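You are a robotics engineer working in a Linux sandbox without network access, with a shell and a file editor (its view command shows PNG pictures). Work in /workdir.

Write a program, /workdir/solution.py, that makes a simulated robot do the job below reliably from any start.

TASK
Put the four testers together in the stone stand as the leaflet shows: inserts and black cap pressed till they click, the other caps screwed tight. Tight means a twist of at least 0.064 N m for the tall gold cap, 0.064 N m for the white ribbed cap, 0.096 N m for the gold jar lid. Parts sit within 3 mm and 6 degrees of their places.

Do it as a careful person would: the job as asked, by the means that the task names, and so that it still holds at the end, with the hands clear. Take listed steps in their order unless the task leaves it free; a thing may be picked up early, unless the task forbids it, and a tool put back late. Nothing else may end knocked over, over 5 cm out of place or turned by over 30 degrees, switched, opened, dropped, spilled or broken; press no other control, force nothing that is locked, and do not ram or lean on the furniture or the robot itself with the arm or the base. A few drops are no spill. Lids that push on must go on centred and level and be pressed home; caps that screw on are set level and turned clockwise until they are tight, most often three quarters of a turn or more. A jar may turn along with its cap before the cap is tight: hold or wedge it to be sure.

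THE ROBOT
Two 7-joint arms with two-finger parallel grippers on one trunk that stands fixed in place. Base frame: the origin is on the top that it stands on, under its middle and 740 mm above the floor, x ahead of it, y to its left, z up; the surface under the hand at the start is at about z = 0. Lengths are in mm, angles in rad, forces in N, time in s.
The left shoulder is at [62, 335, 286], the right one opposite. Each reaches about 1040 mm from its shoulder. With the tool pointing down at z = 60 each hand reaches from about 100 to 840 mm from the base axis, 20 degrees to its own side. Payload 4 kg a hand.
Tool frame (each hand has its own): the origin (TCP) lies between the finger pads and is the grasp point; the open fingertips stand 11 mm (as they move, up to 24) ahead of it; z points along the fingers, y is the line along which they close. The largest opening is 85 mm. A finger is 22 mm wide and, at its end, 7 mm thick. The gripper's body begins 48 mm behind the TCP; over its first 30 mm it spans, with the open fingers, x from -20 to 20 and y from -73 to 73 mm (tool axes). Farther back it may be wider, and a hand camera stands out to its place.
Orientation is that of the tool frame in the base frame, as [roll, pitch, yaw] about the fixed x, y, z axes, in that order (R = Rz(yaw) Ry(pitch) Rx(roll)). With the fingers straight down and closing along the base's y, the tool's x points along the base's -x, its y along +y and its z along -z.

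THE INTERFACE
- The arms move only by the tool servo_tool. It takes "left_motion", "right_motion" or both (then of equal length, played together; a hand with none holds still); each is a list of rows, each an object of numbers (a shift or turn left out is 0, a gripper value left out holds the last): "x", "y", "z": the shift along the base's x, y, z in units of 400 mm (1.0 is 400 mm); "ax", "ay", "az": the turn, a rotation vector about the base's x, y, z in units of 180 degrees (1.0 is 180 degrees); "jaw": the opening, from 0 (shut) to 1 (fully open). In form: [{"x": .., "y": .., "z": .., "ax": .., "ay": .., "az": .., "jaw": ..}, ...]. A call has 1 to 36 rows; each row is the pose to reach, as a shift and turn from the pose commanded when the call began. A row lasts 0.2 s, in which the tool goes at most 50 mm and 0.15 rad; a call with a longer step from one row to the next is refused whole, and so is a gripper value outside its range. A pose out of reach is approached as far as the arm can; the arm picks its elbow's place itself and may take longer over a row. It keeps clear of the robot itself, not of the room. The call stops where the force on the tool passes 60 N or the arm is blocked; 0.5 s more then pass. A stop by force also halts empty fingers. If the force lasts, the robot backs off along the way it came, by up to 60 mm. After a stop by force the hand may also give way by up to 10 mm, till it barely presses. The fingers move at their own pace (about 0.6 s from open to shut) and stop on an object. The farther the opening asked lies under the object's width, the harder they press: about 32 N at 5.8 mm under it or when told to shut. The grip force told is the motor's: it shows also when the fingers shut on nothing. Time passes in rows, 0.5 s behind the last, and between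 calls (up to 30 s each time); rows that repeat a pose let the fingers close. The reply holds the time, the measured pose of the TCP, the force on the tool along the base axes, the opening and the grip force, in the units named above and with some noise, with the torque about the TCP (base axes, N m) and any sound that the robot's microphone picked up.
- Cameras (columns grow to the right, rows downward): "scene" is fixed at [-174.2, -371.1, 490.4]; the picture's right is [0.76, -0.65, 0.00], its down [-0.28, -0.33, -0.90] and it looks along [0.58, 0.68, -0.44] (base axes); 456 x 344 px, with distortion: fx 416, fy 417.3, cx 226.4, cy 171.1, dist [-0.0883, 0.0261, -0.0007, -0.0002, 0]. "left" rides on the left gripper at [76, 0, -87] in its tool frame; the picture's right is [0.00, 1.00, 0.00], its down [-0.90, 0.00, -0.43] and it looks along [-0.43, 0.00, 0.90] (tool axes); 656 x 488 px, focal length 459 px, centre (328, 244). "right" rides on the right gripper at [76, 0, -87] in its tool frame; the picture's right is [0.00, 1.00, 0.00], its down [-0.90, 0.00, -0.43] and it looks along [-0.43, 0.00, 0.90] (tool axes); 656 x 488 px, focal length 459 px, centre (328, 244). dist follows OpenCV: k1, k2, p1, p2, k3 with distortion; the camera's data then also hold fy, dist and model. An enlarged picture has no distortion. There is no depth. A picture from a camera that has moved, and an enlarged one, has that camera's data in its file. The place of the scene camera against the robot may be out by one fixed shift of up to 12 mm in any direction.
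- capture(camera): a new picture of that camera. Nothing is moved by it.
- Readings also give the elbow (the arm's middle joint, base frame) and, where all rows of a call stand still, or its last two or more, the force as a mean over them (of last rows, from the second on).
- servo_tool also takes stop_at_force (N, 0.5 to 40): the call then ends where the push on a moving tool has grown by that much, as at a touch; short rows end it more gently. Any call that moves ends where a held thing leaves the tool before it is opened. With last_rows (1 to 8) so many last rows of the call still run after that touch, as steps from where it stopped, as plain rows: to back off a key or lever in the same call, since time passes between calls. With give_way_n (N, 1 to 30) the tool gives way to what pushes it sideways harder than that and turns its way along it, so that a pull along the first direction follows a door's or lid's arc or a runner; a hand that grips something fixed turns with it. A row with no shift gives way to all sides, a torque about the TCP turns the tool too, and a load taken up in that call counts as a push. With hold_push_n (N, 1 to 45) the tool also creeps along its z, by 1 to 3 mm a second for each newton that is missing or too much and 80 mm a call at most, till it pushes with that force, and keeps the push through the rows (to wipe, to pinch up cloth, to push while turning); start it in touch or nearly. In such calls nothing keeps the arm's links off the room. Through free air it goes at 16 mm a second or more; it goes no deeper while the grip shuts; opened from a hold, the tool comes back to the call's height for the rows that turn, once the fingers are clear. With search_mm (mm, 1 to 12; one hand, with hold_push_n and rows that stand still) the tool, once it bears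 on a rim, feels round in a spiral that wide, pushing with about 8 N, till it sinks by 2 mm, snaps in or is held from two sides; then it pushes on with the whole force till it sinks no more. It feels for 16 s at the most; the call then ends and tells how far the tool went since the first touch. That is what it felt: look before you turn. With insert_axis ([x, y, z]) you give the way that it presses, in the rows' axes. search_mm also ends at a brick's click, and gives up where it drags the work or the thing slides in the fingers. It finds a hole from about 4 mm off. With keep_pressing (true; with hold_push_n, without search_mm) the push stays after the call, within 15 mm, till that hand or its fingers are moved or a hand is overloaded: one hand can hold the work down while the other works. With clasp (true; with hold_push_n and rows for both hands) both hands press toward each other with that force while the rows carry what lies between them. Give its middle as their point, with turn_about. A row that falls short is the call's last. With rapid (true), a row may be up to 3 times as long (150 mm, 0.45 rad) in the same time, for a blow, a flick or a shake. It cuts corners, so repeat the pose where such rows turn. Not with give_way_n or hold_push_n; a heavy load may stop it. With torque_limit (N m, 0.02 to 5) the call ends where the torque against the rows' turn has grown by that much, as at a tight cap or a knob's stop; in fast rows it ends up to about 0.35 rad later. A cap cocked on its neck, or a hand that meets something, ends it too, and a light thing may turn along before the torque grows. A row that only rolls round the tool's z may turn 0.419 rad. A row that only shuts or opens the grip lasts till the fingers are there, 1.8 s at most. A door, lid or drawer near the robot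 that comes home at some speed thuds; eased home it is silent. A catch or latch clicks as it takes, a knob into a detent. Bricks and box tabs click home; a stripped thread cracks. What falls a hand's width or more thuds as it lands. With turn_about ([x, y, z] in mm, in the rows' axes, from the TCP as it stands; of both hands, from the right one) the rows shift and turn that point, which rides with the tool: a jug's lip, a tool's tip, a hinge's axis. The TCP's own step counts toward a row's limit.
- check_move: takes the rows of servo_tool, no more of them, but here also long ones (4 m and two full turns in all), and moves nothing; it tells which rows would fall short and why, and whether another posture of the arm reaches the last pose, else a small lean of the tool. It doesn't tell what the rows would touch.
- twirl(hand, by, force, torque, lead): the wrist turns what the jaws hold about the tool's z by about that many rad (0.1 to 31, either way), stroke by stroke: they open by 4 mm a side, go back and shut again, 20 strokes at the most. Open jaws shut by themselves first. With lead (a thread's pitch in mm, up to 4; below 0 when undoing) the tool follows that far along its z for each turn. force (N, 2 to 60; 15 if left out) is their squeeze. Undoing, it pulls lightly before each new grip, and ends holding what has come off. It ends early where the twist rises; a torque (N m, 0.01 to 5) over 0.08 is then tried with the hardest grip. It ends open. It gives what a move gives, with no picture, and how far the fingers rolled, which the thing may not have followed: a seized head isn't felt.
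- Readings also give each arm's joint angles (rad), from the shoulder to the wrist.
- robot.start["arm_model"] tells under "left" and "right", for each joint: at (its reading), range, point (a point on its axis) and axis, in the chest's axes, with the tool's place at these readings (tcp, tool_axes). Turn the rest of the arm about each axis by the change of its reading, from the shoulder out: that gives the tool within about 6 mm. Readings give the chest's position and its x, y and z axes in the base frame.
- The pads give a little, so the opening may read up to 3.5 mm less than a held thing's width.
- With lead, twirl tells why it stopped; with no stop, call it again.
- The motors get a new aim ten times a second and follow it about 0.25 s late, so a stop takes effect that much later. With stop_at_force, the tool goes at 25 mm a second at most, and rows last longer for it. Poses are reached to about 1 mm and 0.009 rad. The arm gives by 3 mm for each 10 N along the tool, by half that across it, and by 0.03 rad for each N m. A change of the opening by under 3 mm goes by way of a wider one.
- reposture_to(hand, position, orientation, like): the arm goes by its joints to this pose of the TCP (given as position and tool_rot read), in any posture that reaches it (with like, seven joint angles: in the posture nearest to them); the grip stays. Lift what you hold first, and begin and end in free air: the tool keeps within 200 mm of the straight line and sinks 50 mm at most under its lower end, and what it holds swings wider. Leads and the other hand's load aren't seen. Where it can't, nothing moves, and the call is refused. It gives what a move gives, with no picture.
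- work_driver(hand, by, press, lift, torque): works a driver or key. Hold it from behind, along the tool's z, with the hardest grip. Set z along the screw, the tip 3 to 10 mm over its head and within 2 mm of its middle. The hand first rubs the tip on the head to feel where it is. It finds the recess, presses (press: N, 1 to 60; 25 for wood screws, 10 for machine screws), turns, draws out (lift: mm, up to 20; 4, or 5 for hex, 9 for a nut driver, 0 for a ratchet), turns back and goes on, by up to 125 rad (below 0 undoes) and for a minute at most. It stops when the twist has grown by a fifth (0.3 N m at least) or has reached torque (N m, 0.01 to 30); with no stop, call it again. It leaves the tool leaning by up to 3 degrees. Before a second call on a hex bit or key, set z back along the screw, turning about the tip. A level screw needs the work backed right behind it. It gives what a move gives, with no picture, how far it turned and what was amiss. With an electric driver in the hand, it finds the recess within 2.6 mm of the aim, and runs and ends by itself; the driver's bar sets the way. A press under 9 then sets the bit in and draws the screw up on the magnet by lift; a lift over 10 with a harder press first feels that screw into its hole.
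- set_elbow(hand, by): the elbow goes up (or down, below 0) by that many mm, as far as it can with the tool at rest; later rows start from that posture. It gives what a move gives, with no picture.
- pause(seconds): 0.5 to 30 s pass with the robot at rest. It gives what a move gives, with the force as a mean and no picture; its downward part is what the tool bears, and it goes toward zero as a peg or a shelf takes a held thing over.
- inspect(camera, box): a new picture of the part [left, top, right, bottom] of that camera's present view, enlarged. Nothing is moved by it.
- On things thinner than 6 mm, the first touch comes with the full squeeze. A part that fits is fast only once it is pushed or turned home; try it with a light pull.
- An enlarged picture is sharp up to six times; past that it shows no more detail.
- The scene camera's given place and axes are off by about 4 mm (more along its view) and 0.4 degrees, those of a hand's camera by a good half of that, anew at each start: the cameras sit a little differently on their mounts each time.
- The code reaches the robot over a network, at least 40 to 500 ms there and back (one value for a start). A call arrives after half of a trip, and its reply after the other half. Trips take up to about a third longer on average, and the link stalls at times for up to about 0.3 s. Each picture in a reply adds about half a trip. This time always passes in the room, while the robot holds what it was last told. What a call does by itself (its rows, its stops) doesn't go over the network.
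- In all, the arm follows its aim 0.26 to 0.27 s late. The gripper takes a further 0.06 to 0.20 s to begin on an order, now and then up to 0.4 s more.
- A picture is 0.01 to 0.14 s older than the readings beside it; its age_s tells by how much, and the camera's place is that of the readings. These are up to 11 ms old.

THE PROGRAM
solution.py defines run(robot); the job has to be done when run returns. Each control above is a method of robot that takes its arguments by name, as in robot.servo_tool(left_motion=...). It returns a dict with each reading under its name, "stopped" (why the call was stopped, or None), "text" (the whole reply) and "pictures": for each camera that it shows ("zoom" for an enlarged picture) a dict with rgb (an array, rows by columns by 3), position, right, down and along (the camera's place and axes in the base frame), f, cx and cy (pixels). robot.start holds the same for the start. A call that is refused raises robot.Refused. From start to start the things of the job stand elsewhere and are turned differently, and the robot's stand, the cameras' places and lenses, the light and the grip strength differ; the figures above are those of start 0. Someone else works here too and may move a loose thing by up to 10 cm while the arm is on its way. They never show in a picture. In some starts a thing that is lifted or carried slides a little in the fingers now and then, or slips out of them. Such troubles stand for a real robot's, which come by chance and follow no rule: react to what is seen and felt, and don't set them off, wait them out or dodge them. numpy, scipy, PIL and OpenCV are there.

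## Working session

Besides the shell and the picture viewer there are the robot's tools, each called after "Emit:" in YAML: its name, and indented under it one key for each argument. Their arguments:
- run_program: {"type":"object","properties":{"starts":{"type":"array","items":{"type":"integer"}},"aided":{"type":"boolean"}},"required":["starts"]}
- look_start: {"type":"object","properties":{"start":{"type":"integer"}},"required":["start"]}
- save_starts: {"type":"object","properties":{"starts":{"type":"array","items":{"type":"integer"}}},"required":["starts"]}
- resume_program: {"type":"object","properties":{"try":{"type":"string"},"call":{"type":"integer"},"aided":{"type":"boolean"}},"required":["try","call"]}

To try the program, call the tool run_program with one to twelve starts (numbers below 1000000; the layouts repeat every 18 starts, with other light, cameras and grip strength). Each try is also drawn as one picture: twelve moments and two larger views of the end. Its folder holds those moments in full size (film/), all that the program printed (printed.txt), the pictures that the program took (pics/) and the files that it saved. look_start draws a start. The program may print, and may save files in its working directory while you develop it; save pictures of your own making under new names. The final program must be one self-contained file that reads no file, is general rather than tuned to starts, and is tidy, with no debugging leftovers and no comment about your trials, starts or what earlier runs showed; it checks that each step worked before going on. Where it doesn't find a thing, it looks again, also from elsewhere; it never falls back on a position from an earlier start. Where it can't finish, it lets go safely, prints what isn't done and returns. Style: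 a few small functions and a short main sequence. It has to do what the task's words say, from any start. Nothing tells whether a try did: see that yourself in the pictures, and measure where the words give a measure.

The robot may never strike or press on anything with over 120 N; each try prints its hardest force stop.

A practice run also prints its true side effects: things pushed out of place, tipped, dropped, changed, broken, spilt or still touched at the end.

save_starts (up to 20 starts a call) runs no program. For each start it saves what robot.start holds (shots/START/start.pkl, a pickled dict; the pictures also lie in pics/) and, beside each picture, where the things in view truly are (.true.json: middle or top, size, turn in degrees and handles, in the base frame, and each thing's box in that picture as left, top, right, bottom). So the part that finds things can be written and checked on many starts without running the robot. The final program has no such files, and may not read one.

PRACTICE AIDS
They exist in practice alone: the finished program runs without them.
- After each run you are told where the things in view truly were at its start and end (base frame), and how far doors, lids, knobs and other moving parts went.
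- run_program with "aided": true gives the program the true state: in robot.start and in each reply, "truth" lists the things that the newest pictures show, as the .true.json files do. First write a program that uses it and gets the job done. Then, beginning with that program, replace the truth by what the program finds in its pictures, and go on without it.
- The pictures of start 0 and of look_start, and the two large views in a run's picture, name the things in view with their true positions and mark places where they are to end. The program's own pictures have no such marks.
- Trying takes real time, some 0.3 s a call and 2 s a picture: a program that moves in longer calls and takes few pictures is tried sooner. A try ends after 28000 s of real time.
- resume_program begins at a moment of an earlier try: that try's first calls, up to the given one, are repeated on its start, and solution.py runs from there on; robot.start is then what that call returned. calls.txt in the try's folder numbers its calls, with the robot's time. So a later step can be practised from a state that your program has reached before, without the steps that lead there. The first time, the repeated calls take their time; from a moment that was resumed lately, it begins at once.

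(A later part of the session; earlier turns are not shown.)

```bash
cd /workdir; wc -l src/*.py; cat src/d_room.py
```

```text
  277 src/a_parts.py
  144 src/b_vision.py
  167 src/c_arm.py
  279 src/d_room.py
  276 src/e_find.py
  200 src/f_work.py
 1343 total
# ---------------------------------------------------------------- where the hand may go

ROBOT = [(Shape("arm base", ((0, 55), (200, 55), (200, 85), (370, 85))), pose((60, y, 0))) for y in (-330, 330)] + [
    (Shape("mast foot", ((0, 52), (85, 52))), pose()),
    (Shape("mast bracket", ((0, 95, 27), (25, 95, 27))), pose((-25, 0, 85))),
    (Shape("mast", ((0, 25), (700, 25))), pose((0, 0, 100), 0, -0.26))]
PARKED_HAND = Shape("parked hand", ((-20, 115), (150, 115), (150, 70), (400, 70)))
PARKED_ARM = Shape("parked arm", ((80, 120), (550, 120)))
LEANS = np.radians([0] + [side * lean for lean in (8, 16, *range(25, 136, 10)) for side in (1, -1)])
BACK = pose((0, 0, -95))        # from a grasp to the place from which the part is looked at
PLAY = 10                       # by which the fingers open wider than a part


def spread(poses, points):
    return points @ poses[:, :3, :3].transpose(0, 2, 1) + poses[:, None, :3, 3]


def grasp(part, lean):
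    """A tool pose in a part's own frame; a plug or a knob is so small that leaning pads take it near a corner."""
    if part in PLUGS and 0.5 < abs(lean) < 1:
        height, contact = part.hold + 1, (np.sign(lean) * (11 - 4.5 / np.cos(lean)), 0, 0)
    elif part is INNER_LID and abs(lean) > 0.2:
        height, contact = part.hold - 0.5 + 2 * abs(np.sin(lean)), (-np.sign(lean) * 9, 0, 0)
    else:
        height, contact = part.hold + 7 * np.cos(lean) + 11 * abs(np.sin(lean)), (0, 0, 7)
    return pose((0, 0, height), 0, pi - lean) @ pose(contact) @ pose((0, 0, -tip(part.width)))


@lru_cache(None)
def grasps(part):
    """All of a part's grasps, by lean and by turn (clockwise from above)."""
    turns = -np.arange(0, 2 * pi, pi / 2 if part.square else pi / 12)
    return np.array([[pose(yaw=turn) @ grasp(part, lean) for turn in turns] for lean in LEANS])


def touch(part, held):
    """For each pose in the hand, along how many mm the pads bear on a part."""
    heights = [ring[0] for ring in part.rings if ring[1] == part.width / 2]
    lines = [(0, 0)] + list(product((-6, 6), repeat=2)) * part.square
    x, _, z = np.array([spread(held, [(*line, up) for up in np.arange(heights[0], heights[-1])]) for line in lines]).T
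    return ((abs(x) < 10) & (z < tip(part.width) - 1.5) & (z > tip(part.width) - 36)).any(2).sum(0)


def kept_over(floor, tools, opening):
    """The tool poses, each raised as far as it takes for the fingers to stay over a floor."""
    lowest = spread(tools, np.vstack([finger(opening, -1), finger(opening, 1)]))[..., 2].min(1)
    return tools + (floor - lowest).clip(0)[:, None, None] * (pose((0, 0, 1)) - pose())


def pinches(part, where, leans):
    """Tool poses that take some stretch of a part between the fingers, grouped by the opening that they need."""
    heights = [up for up in part.height / 2 + np.arange(-30, 31, 6) if 4 < up < part.height - 4]
    ways = product(heights, heading(where) + np.arange(0, 2 * pi, pi / 12), leans, (-7, 0, 7))
    tools = np.array([pose(apply(where, (0, 0, up)), yaw, pi - lean) @ pose((shift, 0, -8))
                      for up, yaw, lean, shift in ways])
    x, y, _ = spread(inverse(tools) @ where, outline(part, where, (0, 0, 9000), {})[0]).T
    openings = 5 * np.ceil((2 * (abs(y) * (abs(x) < 14)).max(0) + 6) / 5)
    for opening in np.unique(openings[openings <= WIDE]):
        yield opening, kept_over(footing(part, where)[2] + 2, tools[openings == opening], opening - 8)


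def awkwardness(part, held, opening):
    """What speaks against each pose of a pinched part in the hand: off its middle, at the fingertips, or askew."""
    x, y, z = spread(held, np.linspace((0, 0, 0), (0, 0, part.height), 31)).T
    depth = ((tip(opening - 8) - z) * (abs(x) < 9)).max(0)
    askew = abs(held[:, 1, 2]) * norm(held[:, ::2, 2], axis=1)
    return np.where(depth > 0, abs(x[15]) / 3 + abs(y[15]) + (8 - depth).clip(0) + part.height * askew, np.inf)


@dataclass
class Move:
    """The arm that moves a part, its tool poses as it picks it up and puts it down, and where the part is then."""
    arm: Arm
    pick: np.ndarray
    put: np.ndarray         # None for a mere pinch
    place: np.ndarray
    opening: float = None


class Table:
    """Where the table has been seen bare; whatever else covers it counts as clutter."""
    cells = grid(np.arange(-400, 1000, 5), np.arange(-800, 1200, 5))

    def __init__(self):
        self.tint, self.bare = None, np.zeros(self.cells.shape[:2], np.uint8)
        self.margins = np.full(self.bare.shape, 99, np.float32)

    def update(self, views, things):
        for view in views:
            odd = cv2.blur((view.tints(self.cells) - self.tint) / (0.7, 0.2, 0.05), (2, 2))
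            plain = view.shows(self.cells) & (norm(odd, axis=2) < 1)
            self.bare |= cv2.morphologyEx(plain.astype(np.uint8), cv2.MORPH_OPEN, np.ones((4, 4)))
        for shape, where in things:
            self.bare |= distance(shape, where, self.cells + (0, 0, max(5, where[2, 3]))) < 20
        bare = cv2.morphologyEx(self.bare, cv2.MORPH_CLOSE, np.ones((3, 3)))
        self.margins = np.float32(5 * (distance_transform_edt(bare) - distance_transform_edt(1 - bare)))

    def gaps(self, points):
        """How far points lie from the clutter, which is taken to rise from 130 mm at its edge to 280 mm."""
        margin, z = sample(self.margins, (points - self.cells[0, 0])[..., :2] / 5), points[..., 2]
        return np.max([margin, 0.7 * (margin + z - 130), z - 280], axis=0)


class Room:
    """Where the things are, and what it costs an arm to put its hand among them."""

    def __init__(self, robot):
        self.arm, self.idle, self.table = Arm(robot, "left"), Arm(robot, "right"), Table()
        self.places, self.lost = {}, {}
        self.goals, self.unlucky = [], []       # where the hand went in this attempt, and in those that kept failing

    def things(self, without=None):
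        return ROBOT + [thing for thing in self.places.items() if thing[0] is not without]

    def lose(self, part):
        """Stop relying on a part's place, but keep it as the one to search from."""
        if part in self.places:
            self.lost[part] = self.places.pop(part)

    def seat(self, part):
        step = STEP_OF[part]
        return self.places[STAND] @ pose((0, POCKETS[step.tester], step.rests))

    def seated(self, part, where):
        return norm(middle(part, where) - middle(part, self.seat(part))) < 3 and where[2, 2] > 0.99

    @contextmanager
    def other_arm(self):
        self.arm, self.idle = self.idle, self.arm
        try:
            yield
        finally:
            self.arm, self.idle = self.idle, self.arm

    def gaps(self, tools, opening, without=None):
        """How far the hand stays from each thing, the table and last the clutter, at each tool pose."""
        balls = hand_balls(opening)
        points = spread(tools, balls[:, :3])
        parked = [(PARKED_HAND, pose(self.idle.rest)), (PARKED_ARM, pose(self.idle.shoulder))]
        gaps = [distance(*thing, points) for thing in self.things(without) + parked]
        return (np.array(gaps + [points[..., 2], self.table.gaps(points)]) - balls[:, 3]).min(2)

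    def hidden(self, tools, point, without=None):
        """Whether something stands between the camera and a point, at each tool pose."""
        sight = np.linspace(point, (tools @ self.arm.lens)[:, :3, 3], 24)[2:14]
        return np.any([distance(*thing, sight) < 4 for thing in self.things(without)], axis=(0, 1))

    def cost(self, tools, opening, without=None, so_far=0.0):
        """What speaks against each tool pose: tight places, joints near their limits, and failures near it."""
        room = self.arm.postures(tools)[1]
        cost = so_far + np.where(room > 0, np.exp(-room.clip(0) / 0.1), np.inf)
        for goal in self.unlucky:
            apart = tools - goal
            cost += 2 * (norm(apart[:, :2, 3], axis=1) < 30) * (norm(apart[:, :3, :3], axis=(1, 2)) < 0.5)
        left = cost < np.inf
        if left.any():
            gaps = self.gaps(tools[left], opening, without)
            tight = np.where(gaps > 0, 3 * np.exp(-abs(gaps) / 6), 3 - gaps / 2).sum(0)
            cost[left] += np.where(gaps[:-1].min(0) > 1, tight, np.inf)
        return cost

    def reach_cost(self, part, where, tools, opening, cost):
        """The cost of looking at a part, going to each tool pose round it, and going up from there."""
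        cost = np.where(self.arm.postures(raised(tools @ BACK, 60))[1] > 0, cost, np.inf)
        for way in (tools, tools @ between(pose(), BACK, 0.3), tools @ BACK, raised(tools, 60)):
            cost = self.cost(way, opening, part, cost)
        left = cost < np.inf
        for way in (tools, tools @ BACK):
            cost[left] += 3 * self.hidden(way[left], middle(part, where), part)
        return cost

    def holds(self, part, where, floor=2.0):
        """The tool poses that hold a part where it is, with the fingers over a floor, and the cost of each."""
        tools = kept_over(floor, where @ grasps(part).reshape(-1, 4, 4), part.width + PLAY)
        slope, bearing = np.arccos(-tools[:, 2, 2].clip(-1, 1)), touch(part, inverse(tools) @ where)
        cost = np.where((slope < 1.2) & (abs(tools[:, 2, 1]) < 0.27) & (bearing >= 3),
                        4 * slope ** 2 + 8 * abs(tools[:, 2, 1]) + 6 / bearing.clip(1), np.inf)
        cost = self.reach_cost(part, where, tools, part.width + PLAY, cost)
        return tools.reshape(len(LEANS), -1, 4, 4), cost.reshape(len(LEANS), -1)

    def free_spots(self, part, near):
        """Places on the bare table, well in reach, where a part may be put down for a new grasp."""
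        spots = grid(np.arange(150, 500, 20), np.arange(-200, 700, 20) * self.arm.sign).reshape(-1, 3)
        room = np.min([distance(*thing, spots) for thing in self.things(part)] + [self.table.gaps(spots)], axis=0)
        reach, way = (norm((spots - point)[:, :2], axis=1) for point in (self.arm.shoulder, near[:3, 3]))
        merit = np.minimum(room, 110) - 0.2 * abs(reach - 400) - 0.05 * way - 1000 * (room < 55)
        for _ in range(3):
            spot = spots[merit.argmax()]
            if merit.max() < -500:
                return
            merit[norm(spots - spot, axis=1) < 100] = -np.inf
            yield spot

    def link(self, part, start, end):
        """The cheapest move from one pose of a part to another with the same grasp, and its cost."""
        (picks, pick_cost), (puts, put_cost) = self.holds(part, start), self.holds(part, end)
        total = pick_cost.min(1) + put_cost.min(1) - 0.5 * np.sin(LEANS)
        lean = total.argmin()
        pick, put = picks[lean, pick_cost[lean].argmin()], puts[lean, put_cost[lean].argmin()]
        return total[lean], Move(self.arm, pick, put, end)

    def pinch(self, part):
        """The cheapest move that takes a part anyhow, and its cost; it tips over what no grasp suits as it rests."""
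        where, ways, options = self.places[part], [(0, LEANS[:9])], []
        if part is INNER_LID and where[2, 2] < 0:
            ways.append((1.25, (-0.55, -0.75)))
        if part.square and abs(where[2, :2].prod()) > 0.3:
            ways.append((pi / 4, (-0.2, -0.45)))
        for over, leans in ways:
            for opening, tools in pinches(part, where, leans):
                tipped = tools @ pose(pitch=-over) @ inverse(tools) @ where
                cost = 50 * (1 - tipped[:, 2, 2 - part.square]) if over else 100 * (len(ways) - 1)
                cost += awkwardness(part, inverse(tools) @ where, opening)
                cost = self.reach_cost(part, where, tools, opening, cost)
                best = cost.argmin()
                options.append((cost[best], Move(self.arm, tools[best], None, tipped[best], opening)))
        return min(options, key=lambda option: option[0])

    def either_arm(self, option, *arguments):
        """What an option comes to for the working arm, or for the other one where that's much cheaper."""
        cost, move = option(*arguments)
        if cost > 20:
            with self.other_arm():
                other_cost, other_move = option(*arguments)
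            if other_cost + 17 < cost:
                return other_cost + 17, other_move
        return cost, move

    def plan(self, part):
        """The cheapest next move that brings a part to its seat, if need be by way of a spot on the table."""
        start, seat = self.places[part], self.seat(part)
        plans = [self.link(part, start, seat)]
        stops = [resting(part, tilt, yaw, spot) for spot in self.free_spots(part, start)
                 for tilt in part.tilts[:2] for yaw in np.arange(8 if tilt else 1) * pi / 4]
        for stop in stops if plans[0][0] > 20 else ():
            onward = self.link(part, stop, seat)[0]
            if onward < np.inf:
                cost, move = self.either_arm(self.link, part, start, stop)
                plans.append((cost + onward + 3, move))
        cost, move = min(plans, key=lambda plan: plan[0])
        if cost == np.inf:
            cost, move = self.either_arm(self.pinch, part)
        if cost == np.inf:
            raise Trouble("there is no room for the hand")
        return move

    def clearance(self, ends):
        """How far the hand stays from everything on a swing between two poses, counted up to 15 mm."""
        way = np.array(self.arm.route(*ends, 15))
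        in_reach = self.arm.postures(np.vstack([way[4:], ends[1:]]))[1].min() > 0
        return min(15, self.gaps(raised(way, -20), WIDE).min()) - 1000 * (not in_reach)

    def travel(self, target):
        """Take the hand to a pose, over the tops of the things."""
        arm = self.arm
        self.goals.append(target)
        self.idle.park()
        heights = np.clip(max(arm.aim[2, 3], target[2, 3]), 190, 320), 250, 320, 190, 150
        ends = max((np.array([arm.lifted(arm.aim, height), arm.lifted(target, height)]) for height in heights),
                   key=self.clearance)
        if ends[0, 2, 3] > arm.aim[2, 3] + 10:
            arm.move(ends[0])
        arm.swing_to(ends[1])
        guard = {"stop_at_force": 5} if self.gaps(target[None], WIDE).min() < 10 else {}
        if ends[1, 2, 3] > target[2, 3] and arm.move(target, 25, **guard):
            raise Trouble("the hand met something")

    def face(self, point, offset, yaws=np.arange(0, 2 * pi, pi / 8), in_sight=False):
        """Take the hand to where it has an offset to a point, as upright as it can be."""
        arm, slopes = self.arm, LEANS[:11]
        tools = np.array([pose(point, yaw, pi - slope) @ offset for yaw in yaws for slope in slopes])
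        cost = 6 * np.tile(slopes, len(yaws)) ** 2 + 0.3 * abs(arm.postures(tools)[0] - arm.joints).max(1)
        cost = self.cost(tools, WIDE, None, np.where(self.gaps(tools, WIDE)[-1] > 0, cost, np.inf))
        cost += 6 * in_sight * self.hidden(tools, point)
        if cost.min() == np.inf:
            raise Trouble("a place is out of the hand's sight")
        self.travel(tools[cost.argmin()])
```

```bash
cd /workdir; cat src/f_work.py
```

```text
# ---------------------------------------------------------------- handling

def close_in(room, part, tool, opening=None):
    """Look at a part from close by and bring the open fingers round it."""
    arm = room.arm
    room.travel(tool @ BACK)
    arm.grip(opening or part.width + PLAY)
    if arm.move(look_at(room, part) @ tool, 5, stop_at_force=5):
        raise Trouble("the fingers met something")


def holding(arm, part):
    return abs(arm.opening - part.width) < 2.8


def squeeze(arm, part):
    arm.grip(0)
    if not holding(arm, part):
        raise Trouble("the fingers didn't get hold of it")


def let_go(arm):
    arm.grip(arm.opening + PLAY)
    arm.move(arm.aim @ BACK, 25)


def draw_back(arm):
    """Set down whatever a hand holds, open it and take it up."""
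    with suppress(Trouble):
        if arm.squeeze > 8 and arm.opening > 2:
            arm.lower(arm.aim[2, 3], 4, 8)
            arm.grip(arm.opening + PLAY)
        arm.move(arm.lifted(arm.aim, min(200, arm.aim[2, 3] + 100)), 15)


def look_in_hand(arm, part, held):
    return arm.look(middle(part, arm.tool @ held), (part.height + part.width) / 2 + 8)


def insert(arm, step, held, place):
    """Lower a part onto its tester, and feel for the way in if it stops short."""
    highest = step.rests + np.clip((step.meets - step.rests) / 2, 2, 4)
    arm.move(raised(place, step.meets - step.rests + 5) @ inverse(held), 4)
    if not arm.lower(step.meets - step.home + 16, 6, 3):
        raise Trouble("it met nothing")
    if (arm.tool @ held)[2, 3] > highest:
        arm.follow([arm.aim] * 3, hold_push_n=9, search_mm=4, insert_axis=[0, 0, -1])
    if not step.home - 5 < (arm.tool @ held)[2, 3] < highest + 0.5:
        raise Trouble("it didn't go in")


def set_aside(room, part, held, origin):
    """Set a held part down on a free spot, tipped as in a given pose, or else in that pose; tell where it is."""
    arm, standing = room.arm, pose(-footing(part, origin)) @ origin
    places = np.array([origin] + [pose(spot, yaw) @ standing for spot in room.free_spots(part, origin)
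                                  for yaw in np.arange(8) * pi / 4])
    tools = kept_over(3, raised(places, 3) @ inverse(held), arm.opening)
    best = room.cost(tools, arm.opening + PLAY, None, 50 * np.eye(len(places))[0]).argmin()
    arm.move(raised(arm.aim, 60), 10)
    room.travel(raised(tools[best], 17))
    arm.lower(35, 4, 3)
    return places[best]


def fetch_out(room, step, move):
    """Where no proper grasp fits, pinch a part anyhow and set it down in the clear."""
    arm, part = room.arm, step.part
    close_in(room, part, move.pick, move.opening)
    arm.grip(0)
    room.lose(part)
    room.lost[part] = set_aside(room, part, inverse(arm.tool) @ room.lost[part], move.place)
    let_go(arm)
    raise Trouble("no grasp fits it as it lies")


def carry(room, step, move):
    """Pick a part up and set it down at its next place; if it slides in the fingers or won't go in, set it aside."""
    arm, part, final = room.arm, step.part, room.seated(step.part, move.place)
    place = move.put @ inverse(move.pick) @ room.places[part]
    place[:3, 3] = move.place[:3, 3]
    close_in(room, part, move.pick)
    squeeze(arm, part)
    origin = room.places.pop(part)
    held = inverse(arm.tool) @ origin
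    held[1, 3] -= apply(held, (0, 0, part.hold))[1]
    before = look_in_hand(arm, part, held)
    try:
        arm.move(raised(arm.aim, 60), 10)
        room.travel(raised(place, 25 + final * (step.meets - step.rests)) @ inverse(held))
        if not final:
            arm.lower(35, 3, 3)
        elif likeness(before, look_in_hand(arm, part, held), part, before.tool @ held) < 0.2:
            place = set_aside(room, part, held, origin)
        else:
            insert(arm, step, held, place)
    except Trouble:
        if holding(arm, part):
            set_aside(room, part, held, origin)
            held = held @ pose((0, 0, part.height), 0, pi)      # it may have been taken the wrong way round
        raise
    finally:
        room.lost[part] = arm.tool @ held
    room.places[part] = place
    let_go(arm)
    look_at(room, part)


def upper_holds(room, step):
    """The ways to hold a part on its tester with the fingers clear of the bottle."""
    return room.holds(step.part, room.places[step.part], STEP_OF[step.tester].home + step.tester.height - 5)


def press(room, step):
    """Push an insert or cap firmly down, and tell whether it has clicked."""
    arm = room.arm
    tools, cost = upper_holds(room, step)
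    close_in(room, step.part, tools.reshape(-1, 4, 4)[cost.argmin()])
    squeeze(arm, step.part)
    arm.lower(20, 22, 1)
    if not arm.clicked:
        arm.lower(20, 12, 1)
    let_go(arm)
    return arm.clicked


def stroke(room, step):
    """The tool pose from which a cap can be turned farthest, and by how much."""
    tools, cost = upper_holds(room, step)
    lengths = np.arange(11)[:, None, None]
    mean_cost = np.cumsum([np.roll(cost, -length, 1) for length in range(11)], 0) / (lengths + 1)
    length, lean, turn = np.unravel_index((lengths - mean_cost / 3).argmax(), mean_cost.shape)
    if length < 2:
        raise Trouble("there is no room to turn it")
    return tools[lean, turn], length * pi / 12


def screw(room, step):
    """Turn a cap clockwise, stroke by stroke, till the twist has stopped it twice at the same place."""
    arm, cap, axis, stops = room.arm, step.part, room.places[step.part][:3, 3], 0
    start, most = stroke(room, step)
    close_in(room, cap, start)
    while stops < 2:
        if arm.screwed > 6 * pi:
            raise Trouble("it doesn't get tight")
        squeeze(arm, cap)
        stopped = arm.follow([raised(turned(start, -angle, axis), -0.4 * angle)
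                              for angle in np.linspace(0, most, int(most / 0.13) + 2)[1:]], torque_limit=step.twist)
        angle = -difference(start, arm.tool)[1][2]
        arm.screwed, stops = arm.screwed + angle, (stops + 1 if angle < 0.4 else 1) * stopped
        start = raised(start, -0.4 * angle * (arm.screwed < 3 * pi))
        arm.grip(cap.width + PLAY)
        arm.follow([turned(start, -back, axis) for back in np.linspace(angle, 0, int(abs(angle) / 0.13) + 2)[1:]])
    arm.move(arm.aim @ BACK, 25)
    if arm.screwed < 1.5 * pi:
        raise Trouble("it jams before it's home")


def do_step(room, step):
    """Bring a part onto its tester and make it fast; after a mishap, look for it anew and go on from there."""
    part, troubles = step.part, []
    room.arm.clicked, room.arm.screwed, room.unlucky = False, 0.0, []
    for _ in range(16):
        if part not in room.places:
            find(room, part)
        room.goals = []
        try:
            if not room.seated(part, room.places[part]):
                move = room.plan(part)
                with room.other_arm() if move.arm is room.idle else nullcontext():
                    (fetch_out if move.put is None else carry)(room, step, move)
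            elif step.twist:
                return screw(room, step)
            elif part is step.tester or press(room, step):
                return
        except Trouble as trouble:
            room.lose(part)
            for arm in (room.arm, room.idle):
                draw_back(arm)
            if troubles.count(str(trouble)) > 3:
                raise
            if str(trouble) in troubles:
                room.unlucky += room.goals
            troubles.append(str(trouble))
    raise Trouble("it didn't get home")


def run(robot):
    room, to_do = Room(robot), list(STEPS)
    try:
        find_stand(room)
        find_parts(room)
        for step in STEPS:
            do_step(room, step)
            to_do.remove(step)
        print("The four testers are together.")
    except Trouble as trouble:
        print(f"Stopped at the {to_do[0].part.name}: {trouble}. Not done:", ", ".join(step.part.name for step in to_do))
    for arm in (room.arm, room.idle):
        with suppress(Trouble):
            arm.park()
```

```bash
cd /workdir; cat src/a_parts.py src/b_vision.py
```

```text
"""Put the four testers together in the stone stand: bottles, then inserts, then caps.

Things are found by laying their outlines over the hand cameras' pictures.
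Poses are 4 x 4 matrices in the base frame; lengths are in mm, angles in rad.
"""
from contextlib import contextmanager, nullcontext, suppress
from dataclasses import dataclass
from functools import lru_cache
from itertools import product

import cv2
import numpy as np
from numpy import pi
from scipy.ndimage import distance_transform_edt
from scipy.optimize import least_squares
from scipy.spatial.transform import Rotation


class Trouble(Exception):
    """A step didn't work out."""


# ---------------------------------------------------------------- poses

def pose(at=(0, 0, 0), yaw=0.0, pitch=0.0):
    cy, sy, cp, sp = np.cos(yaw), np.sin(yaw), np.cos(pitch), np.sin(pitch)
    return np.array([[cy * cp, -sy, cy * sp, at[0]], [sy * cp, cy, sy * sp, at[1]],
                     [-sp, 0, cp, at[2]], [0, 0, 0, 1]])


def nudge(step):
    """The pose for a small shift and turn; the turn is given as mm at 50 mm from its axis."""
    result = pose(step[:3])
    result[:3, :3] = cv2.Rodrigues(np.asarray(step[3:], float) / 50)[0]
    return result


def apply(where, points):
    return np.asarray(points, float) @ where[:3, :3].T + where[:3, 3]


def difference(start, end):
    """The shift and the rotation vector that lead from one pose to another."""
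    return (end - start)[:3, 3], Rotation.from_matrix(end[:3, :3] @ start[:3, :3].T).as_rotvec()


def between(start, end, share):
    shift, turn = difference(start, end)
    result = pose(share * shift) + start - np.eye(4)
    result[:3, :3] = Rotation.from_rotvec(share * turn).as_matrix() @ start[:3, :3]
    return result


def raised(start, by):
    return pose((0, 0, by)) @ start


def turned(start, angle, about):
    """The pose turned round the vertical through a point."""
    return pose(about, angle) @ pose(-np.asarray(about)) @ start


def heading(where):
    """The way that a pose's z axis points, seen from above."""
    return np.arctan2(where[1, 2], where[0, 2])


def grid(xs, ys):
    return np.stack(np.meshgrid(xs, ys, [0.0]), -1)[:, :, 0]


def patch(reach, step):
    """Level shifts on a square grid round zero."""
    ticks = np.arange(-reach, reach + step / 2, step)
    return grid(ticks, ticks).reshape(-1, 3)


inverse, norm = np.linalg.inv, np.linalg.norm


# ---------------------------------------------------------------- the kit

@dataclass(frozen=True)
class Shape:
    """A thing as rings round its z axis, from the foot up, and what the hand may do with it."""
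    name: str
    rings: tuple                    # (height, radius) when round, (height, half x, half y) when square
    marks: tuple = ()               # further edges on its faces: (y, ring)
    tint: tuple = ()                # against the table: lighter, redder, greener
    width: float = 0.0              # between the fingers
    hold: float = 0.0               # the height down to which the fingertips may come
    tilts: tuple = (0, 90, 180)     # the degrees by which it's tipped at rest, steadiest first; below 0 on a long edge

    @property
    def height(self):
        return self.rings[-1][0]

    @property
    def square(self):
        return len(self.rings[0]) == 3


def bottle(name, tint, half, shoulder, height, hold, neck=6.5, bore=5.6):
    rings = ((0, half, half), (shoulder, half, half), (shoulder + 2.1, half - 1.7, half - 1.7),
             (shoulder + 4, neck), (height, neck))
    return Shape(name, rings, ((0, (height, bore)),), tint, 2 * half, hold, (0, 90, -90, 180))


def cap(name, tint, radius, height, hold, mouth):
    rings = (0, radius), (height - 1.2, radius), (height, radius - 1)
    return Shape(name, rings, tuple((0, (0, edge)) for edge in mouth), tint, 2 * radius, hold)


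def plug(name, tint, radius, top, tilts):
    rings = (0, 3.9), (1.4, 5), (7.1, 5), (7.1, 7.3), (8.3, 7.3), (8.3, radius), (16.3, radius), *top
    return Shape(name, rings, (), tint, 2 * radius, 9, tilts)


def pocket(half):
    return (38, half + 0.5, half + 0.5), (40, half + 1.9, half + 1.9)


CHAMFER = 2.5       # on the upright edges of square things
WHITE, GOLD = (0.25, -0.29, -0.05), (0, 0.35, 0.14)
JAR = bottle("cream jar", (0, -0.27, -0.05), 21, 25.7, 36.8, 18.5, neck=16.5, bore=14.7)
OIL = bottle("oil bottle", (-0.5, 0.27, 0.08), 15, 37.3, 51, 21)
SPRAY = bottle("spray bottle", (-0.43, -0.11, 0.24), 13, 52.5, 66.5, 30)
ROLL_ON = bottle("roll-on bottle", (-0.37, -0.5, -0.13), 11, 48.7, 63, 28)
INNER_LID = Shape("inner lid", ((0, 14.5), (2.5, 14.5), (2.5, 17.1), (4, 17.1), (4, 6), (13, 6)),
                  (), WHITE, 12, 6, (0, 143, 180))
DRIPPER = plug("red dripper", (-0.65, 0.7, -0.35), 6.1, ((16.4, 1.7), (20.3, 1.2)), (0, 100, 68, 139, 180))
BALL = plug("roller ball", (-0.08, -0.24, -0.04), 6.5, ((18.3, 4.5), (21.3, 1)), (0, 96, 68, 180))
PUMP = Shape("spray pump", ((0, 1.2), (36, 1.2), (36, 2.9), (43.8, 4.1), (43.8, 9.6), (55.6, 9.6), (55.6, 4.6),
                            (58.8, 4.6), (58.8, 6), (70.6, 6)), (), (-0.07, -0.17, -0.03), 19.2, 40, (90,))
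JAR_LID = cap("gold jar lid", GOLD, 20.8, 21, 5, (17.7, 18.8, 20.3))
WHITE_CAP = cap("white ribbed cap", WHITE, 11.5, 27, 8, (9, 9.8))
BLACK_CAP = cap("black cap", (-0.9, -0.27, -0.06), 12.5, 31, 10, (10, 11, 12))
GOLD_CAP = cap("tall gold cap", GOLD, 10.4, 29.3, 8, (7.9, 8.8, 10))
CAPS = JAR_LID, WHITE_CAP, BLACK_CAP, GOLD_CAP

POCKETS = {JAR: -80, OIL: -24, SPRAY: 32, ROLL_ON: 88}      # along the stand
STAND = Shape("stand", ((0, 39.8, 119.8), (40, 39.8, 119.8)),
              tuple((y, ring) for part, y in POCKETS.items() for ring in pocket(part.width / 2)), tilts=(0,))
RACK = Shape("rack", ((0, 17.8, 69.8), (50, 17.8, 69.8)), ((0, (50, 5.5)),), (-0.35, 0.17, -0.06), tilts=(0,))
PLUGS, IN_RACK = (DRIPPER, BALL), 43        # they stand in its holes at that height


@dataclass(frozen=True)
class Step:
    """A part, the tester it belongs to, and the heights of its foot as it meets that, rests on it and is home."""
    part: Shape
    tester: Shape
    meets: float
    rests: float
    home: float
    twist: float = 0.0      # N m to screw it on with; the other inserts and caps are pressed


STEPS = [Step(part, part, 40, 24, 24) for part in POCKETS] + [
    Step(INNER_LID, JAR, 61, 58.3, 57.3), Step(DRIPPER, OIL, 75, 69, 68),
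    Step(PUMP, SPRAY, 91, 38.5, 37.5), Step(BALL, ROLL_ON, 87, 81, 80),
    Step(JAR_LID, JAR, 62, 55.7, 52.5, 0.2), Step(WHITE_CAP, OIL, 85, 68.3, 64.5, 0.15),
    Step(BLACK_CAP, SPRAY, 109, 81.8, 80.4), Step(GOLD_CAP, ROLL_ON, 98, 80.1, 76.5, 0.15)]
STEP_OF = {step.part: step for step in STEPS}


def middle(shape, where):
    return apply(where, (0, 0, shape.height / 2))


def span(shape):
    """The radius of a ball round a thing."""
    return max(norm((ring[0] - shape.height / 2, *ring[1:])) for ring in shape.rings)


def resting(shape, tilt, yaw=0.0, spot=(0, 0, 0)):
    """The pose of a thing that rests on a spot, tipped by so many degrees."""
    pitch, spin, rise = np.radians(abs(tilt)), *((pi / 4, 1.35) if tilt < 0 else (0, 1))
    lowest = min((ring[0] - shape.height / 2) * np.cos(pitch) - ring[1] * np.sin(pitch) for ring in shape.rings)
    return raised(pose(spot, yaw, pitch), -rise * lowest) @ pose((0, 0, -shape.height / 2), spin)


def headings(shape, tilt):
    """The turns round the vertical in which a resting thing looks different."""
    every = np.arange(0, 2 * pi, min(0.14, 4 / span(shape)))
    if tilt % 180 or shape in (STAND, RACK):
        return every
    return every[every < pi / 2] if shape.square else [0]


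def ring_points(ring, y=0.0):
    """Points along a ring, and its direction at each."""
    if len(ring) == 2:
        angle = np.linspace(0, 2 * pi, max(8, int(ring[1] * 3)), endpoint=False)
        flat = ring[1] * np.exp(1j * angle)
        along = 1j * np.exp(1j * angle)
    else:
        sides = [(np.linspace(4 - a, a - 4, min(int(a), 30)) + 1j * b) * 1j ** k
                 for k, (a, b) in enumerate([ring[1:], ring[:0:-1]] * 2)]
        flat = np.concatenate(sides)
        along = np.concatenate([np.full(len(side), 1j ** k) for k, side in enumerate(sides)])
    zero = np.zeros(len(flat))
    return np.c_[flat.real, flat.imag + y, zero + ring[0]], np.c_[along.real, along.imag, zero]


def flank_points(low, high, eye):
    """The two lines in which the wall between two rings ends, as seen from the eye."""
    sight = complex(*eye[:2])
    if len(high) == 2:
        spread = np.arccos(min(1.0, high[1] / max(abs(sight), 1e-6)))
        ends = [[ring[1] * np.exp(1j * (np.angle(sight) + side * spread)) for ring in (low, high)]
                for side in (-1, 1)]
    else:
        corners = np.array([complex(a * (high[1] - cut), b * (high[2] + cut - CHAMFER))
                            for a, b, cut in product((-1, 1), (-1, 1), (0, CHAMFER))])
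        bearing = np.angle((sight - corners) * sight.conjugate())
        ends = [[corners[i]] * 2 for i in (bearing.argmin(), bearing.argmax())]
    count = int((high[0] - low[0]) / 2)
    for a, b in ends:
        a, b = np.array([a.real, a.imag, low[0]]), np.array([b.real, b.imag, high[0]])
        yield np.linspace(a, b, count + 2)[1:-1], np.tile((b - a) / norm(b - a), (count, 1))


def inside(shape, points):
    heights = np.array([ring[0] for ring in shape.rings])
    x, y, z = np.moveaxis(points, -1, 0)
    size_x, size_y, boxy = (np.interp(z, heights, column) for column in
                            zip(*[(ring[1], ring[-1], len(ring) == 3) for ring in shape.rings]))
    in_box = (abs(x) < size_x - 0.2) & (abs(y) < size_y - 0.2) & (abs(x) + abs(y) < size_x + size_y - CHAMFER - 0.3)
    in_ring = np.hypot(x, y) < size_x - 0.2
    return (z > heights[0] + 0.1) & (z < heights[-1] - 0.1) & np.where(boxy > 0.5, in_box, in_ring)


def distance(shape, where, points):
    """How far points lie outside a thing."""
    back = inverse(where)
    x, y, z = np.float32(back[:3, :3] @ points.reshape(-1, 3).T + back[:3, 3:])
    radius, squared = np.sqrt(x * x + y * y), np.inf
    for low, high in zip(shape.rings, shape.rings[1:]):
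        if high[0] > low[0]:
            sideways = [radius - low[1]] if len(low) == 2 else [abs(x) - low[1], abs(y) - low[2]]
            apart = [np.maximum(gap, 0) ** 2 for gap in sideways + [np.maximum(low[0] - z, z - high[0])]]
            squared = np.minimum(squared, sum(apart))
    return np.sqrt(squared).reshape(points.shape[:-1])


@lru_cache(None)
def ring_edges(shape):
    return [ring_points(ring) for ring in shape.rings] + [ring_points(ring, y) for y, ring in shape.marks]


def hull(shape, where):
    return apply(where, np.vstack([points for points, _ in ring_edges(shape)]))


def footing(shape, where):
    """The spot under a thing's middle on which it rests."""
    return np.r_[middle(shape, where)[:2], hull(shape, where)[:, 2].min()]


def outline(shape, where, eye, things):
    """The edges of a thing that the eye sees past the other things: points and directions, in its own frame."""
    eye = apply(inverse(where), eye)
    edges = list(ring_edges(shape))
    for low, high in zip(shape.rings, shape.rings[1:]):
        if high[0] - low[0] >= 4:
            edges += flank_points(low, high, eye)
    points, along = (np.vstack(column) for column in zip(*edges))
    sight = (eye - points) / norm(eye - points, axis=1, keepdims=True)
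    rays = points[:, None] + np.geomspace(0.5, 110, 30)[:, None] * sight[:, None]
    shown = ~inside(shape, rays).any(1) & (abs((sight * along).sum(1)) < 0.93)
    for other, there in things.items():
        if other is not shape and distance(other, there, where[:3, 3]) < 60:
            shown &= ~inside(other, apply(inverse(there) @ where, rays)).any(1)
    return points[shown], along[shown]


# ---------------------------------------------------------------- pictures

LENS = pose((75.7, 0, -86.9), 0, -0.4445) @ pose(yaw=pi / 2)    # a hand's camera in its tool frame
FOCAL, CENTRE = 458.9, np.array([328, 244])


def sample(image, pixels):
    shape = pixels.shape[:-1] + image.shape[2:]
    if not pixels.size:
        return np.zeros(shape)
    flat = pixels.reshape(-1, pixels.shape[-2], 2).astype(np.float32)
    return cv2.remap(image, flat, None, cv2.INTER_LINEAR).reshape(shape)


class View:
    """A picture, the place of its camera, and how strongly and which way edges run at each pixel."""

    def __init__(self, picture, tool, lens):
        self.tool, self.camera, self.things = tool, tool @ lens, {}
        self.focal, self.centre = picture["f"], np.array([picture["cx"], picture["cy"]]) - 0.5
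        self.colour = cv2.GaussianBlur(np.log(picture["rgb"].astype(np.float32) + 15), (0, 0), 0.8)
        gx, gy = (cv2.Scharr(self.colour, -1, *order) / 32 for order in ((1, 0), (0, 1)))
        energy = (gx * gx + gy * gy).sum(2)
        self.slope = np.dstack([(gx * gx - gy * gy).sum(2), (2 * gx * gy).sum(2)])
        self.edges = self.slope / (energy + 8 * np.median(energy) + 1e-4)[..., None]
        self.free = np.ones(energy.shape, np.float32)

    @property
    def eye(self):
        return self.camera[:3, 3]

    def project(self, points):
        local = (points - self.eye) @ self.camera[:3, :3]
        return local[..., :2] / np.maximum(local[..., 2:], 1) * self.focal + self.centre

    def leave_out(self, points):
        """Pay no heed to what lies within the points' outline."""
        border = cv2.convexHull(self.project(points).clip(-9000, 9000).astype(np.int32))
        cv2.fillConvexPoly(self.free, border, 0)
        cv2.polylines(self.free, [border], True, 0, 5)
        self.edges *= self.free[..., None]

    def shows(self, points):
        return sample(self.free, self.project(points)) > 0.99

    def tints(self, points):
        """The colours at some points: lightness, red over blue, and green over both."""
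        return sample(self.colour, self.project(points)) @ np.array([[2, 6, -3], [2, 0, 6], [2, -6, -3]]) / 6

    def scale(self, point):
        """Pixels to the mm."""
        return self.focal / max(1, (point - self.eye) @ self.camera[:3, 2])

    def trace(self, where, points, along):
        """An outline's pixels, its normals there, and the edge pattern that those ask for."""
        pixels = self.project(apply(where, points))
        run = self.project(apply(where, points + 0.1 * along)) - pixels
        nx, ny = run[:, 1] / norm(run, axis=1), -run[:, 0] / norm(run, axis=1)
        return pixels, np.c_[nx, ny], np.c_[nx * nx - ny * ny, 2 * nx * ny]

    def nearest_edges(self, pixels, normals, pattern, reach):
        """How far along each normal the most likely edge lies, and how clear it is."""
        steps = np.linspace(-reach, reach, 2 * int(2 * reach) + 3)
        line = pixels[:, None] + steps[:, None] * normals[:, None]
        slope, clear = ((sample(field, line) * pattern[:, None]).sum(2).clip(0) for field in (self.slope, self.edges))
        left, here, right = np.sqrt([slope[:, :-2], slope[:, 1:-1], slope[:, 2:]])
        merit = (here > left) * (here >= right) * clear[:, 1:-1] * np.exp(-1.5 * (steps[1:-1] / reach) ** 2)
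        offset = steps[1:-1] + (steps[1] - steps[0]) * (right - left) / (4 * here - 2 * left - 2 * right + 1e-9)
        best = np.arange(len(pixels)), merit.argmax(1)
        return offset[best].clip(-reach, reach), merit[best]


def support(views, shape, where):
    """How many points of a thing's outline the pictures bear out, and how many they should show."""
    borne = shown = 0
    for view in views:
        pixels, _, pattern = view.trace(where, *outline(shape, where, view.eye, view.things))
        borne += (sample(view.edges, pixels) * pattern).sum()
        shown += max(sample(view.free, pixels).sum(), 0.6 * len(pixels), 20)
    return borne, shown


def match(views, shape, where):
    return np.divide(*support(views, shape, where))


def sweep(views, shape, guesses, shifts, step):
    """The best of the poses that come of shifting some guesses over a grid with that step."""
    fields = [cv2.GaussianBlur(view.edges, (0, 0), 0.4 * step * view.scale(guesses[0][:3, 3])) for view in views]
    found = []
    for where in guesses:
        score = 0
        for view, field in zip(views, fields):
            points, along = outline(shape, where, view.eye, view.things)
            pattern = view.trace(where, points, along)[2]
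            edges = sample(field, view.project(apply(where, points) + shifts[:, None]))
            score += (edges * pattern).sum((1, 2)) / max(len(points), 20)
        found.append((score.max(), pose(shifts[score.argmax()]) @ where))
    return max(found, key=lambda item: item[0])[1]


LEVEL = (5, 5, 0.01, 0.01, 0.01, 5)


def refine(views, shape, where, doubt=LEVEL, axes=np.eye(4), reaches=(1, 0.7, 0.5, 0.4, 0.3)):
    """Draw an outline onto the pictures' edges; doubt tells how free each shift and turn is."""
    pivot = pose(middle(shape, where)) @ (axes * (np.arange(4) < 3) + np.diag([0, 0, 0, 1]))
    held, total, stiffness = inverse(pivot) @ where, np.zeros(6), (0.3 / np.array(doubt)) ** 2
    for reach in reaches:
        rows = []
        for view in views:
            scale = view.scale(pivot[:3, 3])
            points, along = outline(shape, where, view.eye, view.things)
            pixels, normals, pattern = view.trace(where, points, along)
            offset, merit = view.nearest_edges(pixels, normals, pattern, max(1.5, reach * scale))
            moved = [view.project(apply(pivot @ nudge(total + step) @ held, points)) for step in 0.01 * np.eye(6)]
            rows.append(np.c_[100 * ((moved - pixels) * normals).sum(2).T / scale, offset / scale, merit])
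        rows, step = np.vstack(rows), np.zeros(6)
        slopes, offset, merit = rows[:, :6], rows[:, 6], rows[:, 7]
        for _ in range(6):
            weighted = slopes.T * merit / (1 + ((offset - slopes @ step) / (0.3 * reach)) ** 2)
            step = np.linalg.solve(weighted @ slopes + np.diag(stiffness), weighted @ offset - stiffness * total)
        total += step
        where = pivot @ nudge(total) @ held
    return where


def settle(views, shape, guess, reach, turns):
    """The pose that fits best when a guess may shift by reach, and turn till its ends move by turns, in mm."""
    turns *= shape.square or abs(guess[2, 2]) < 0.9
    guesses = [turned(guess, turn / span(shape), middle(shape, guess)) for turn in range(-turns, turns + 1)]
    return refine(views, shape, sweep(views, shape, guesses, patch(reach, 0.5), 0.5))


def likeness(before, after, shape, where):
    """How well the edges of a held thing agree in two pictures, leaving out those that a slide runs along."""
    area = np.zeros_like(before.free)
    pixels = before.project(apply(where, outline(shape, where, before.eye, {})[0]))
    cv2.fillConvexPoly(area, cv2.convexHull(pixels.astype(np.int32)), 1)
    a, b = (area * (norm(view.edges, axis=2) - view.edges[..., 0]) for view in (before, after))
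    a, b = (area * (edges - cv2.GaussianBlur(edges, (0, 0), 5)) for edges in (a, b))
    return (a * b).sum() / np.sqrt((a * a).sum() * (b * b).sum() + 1e-9)
```

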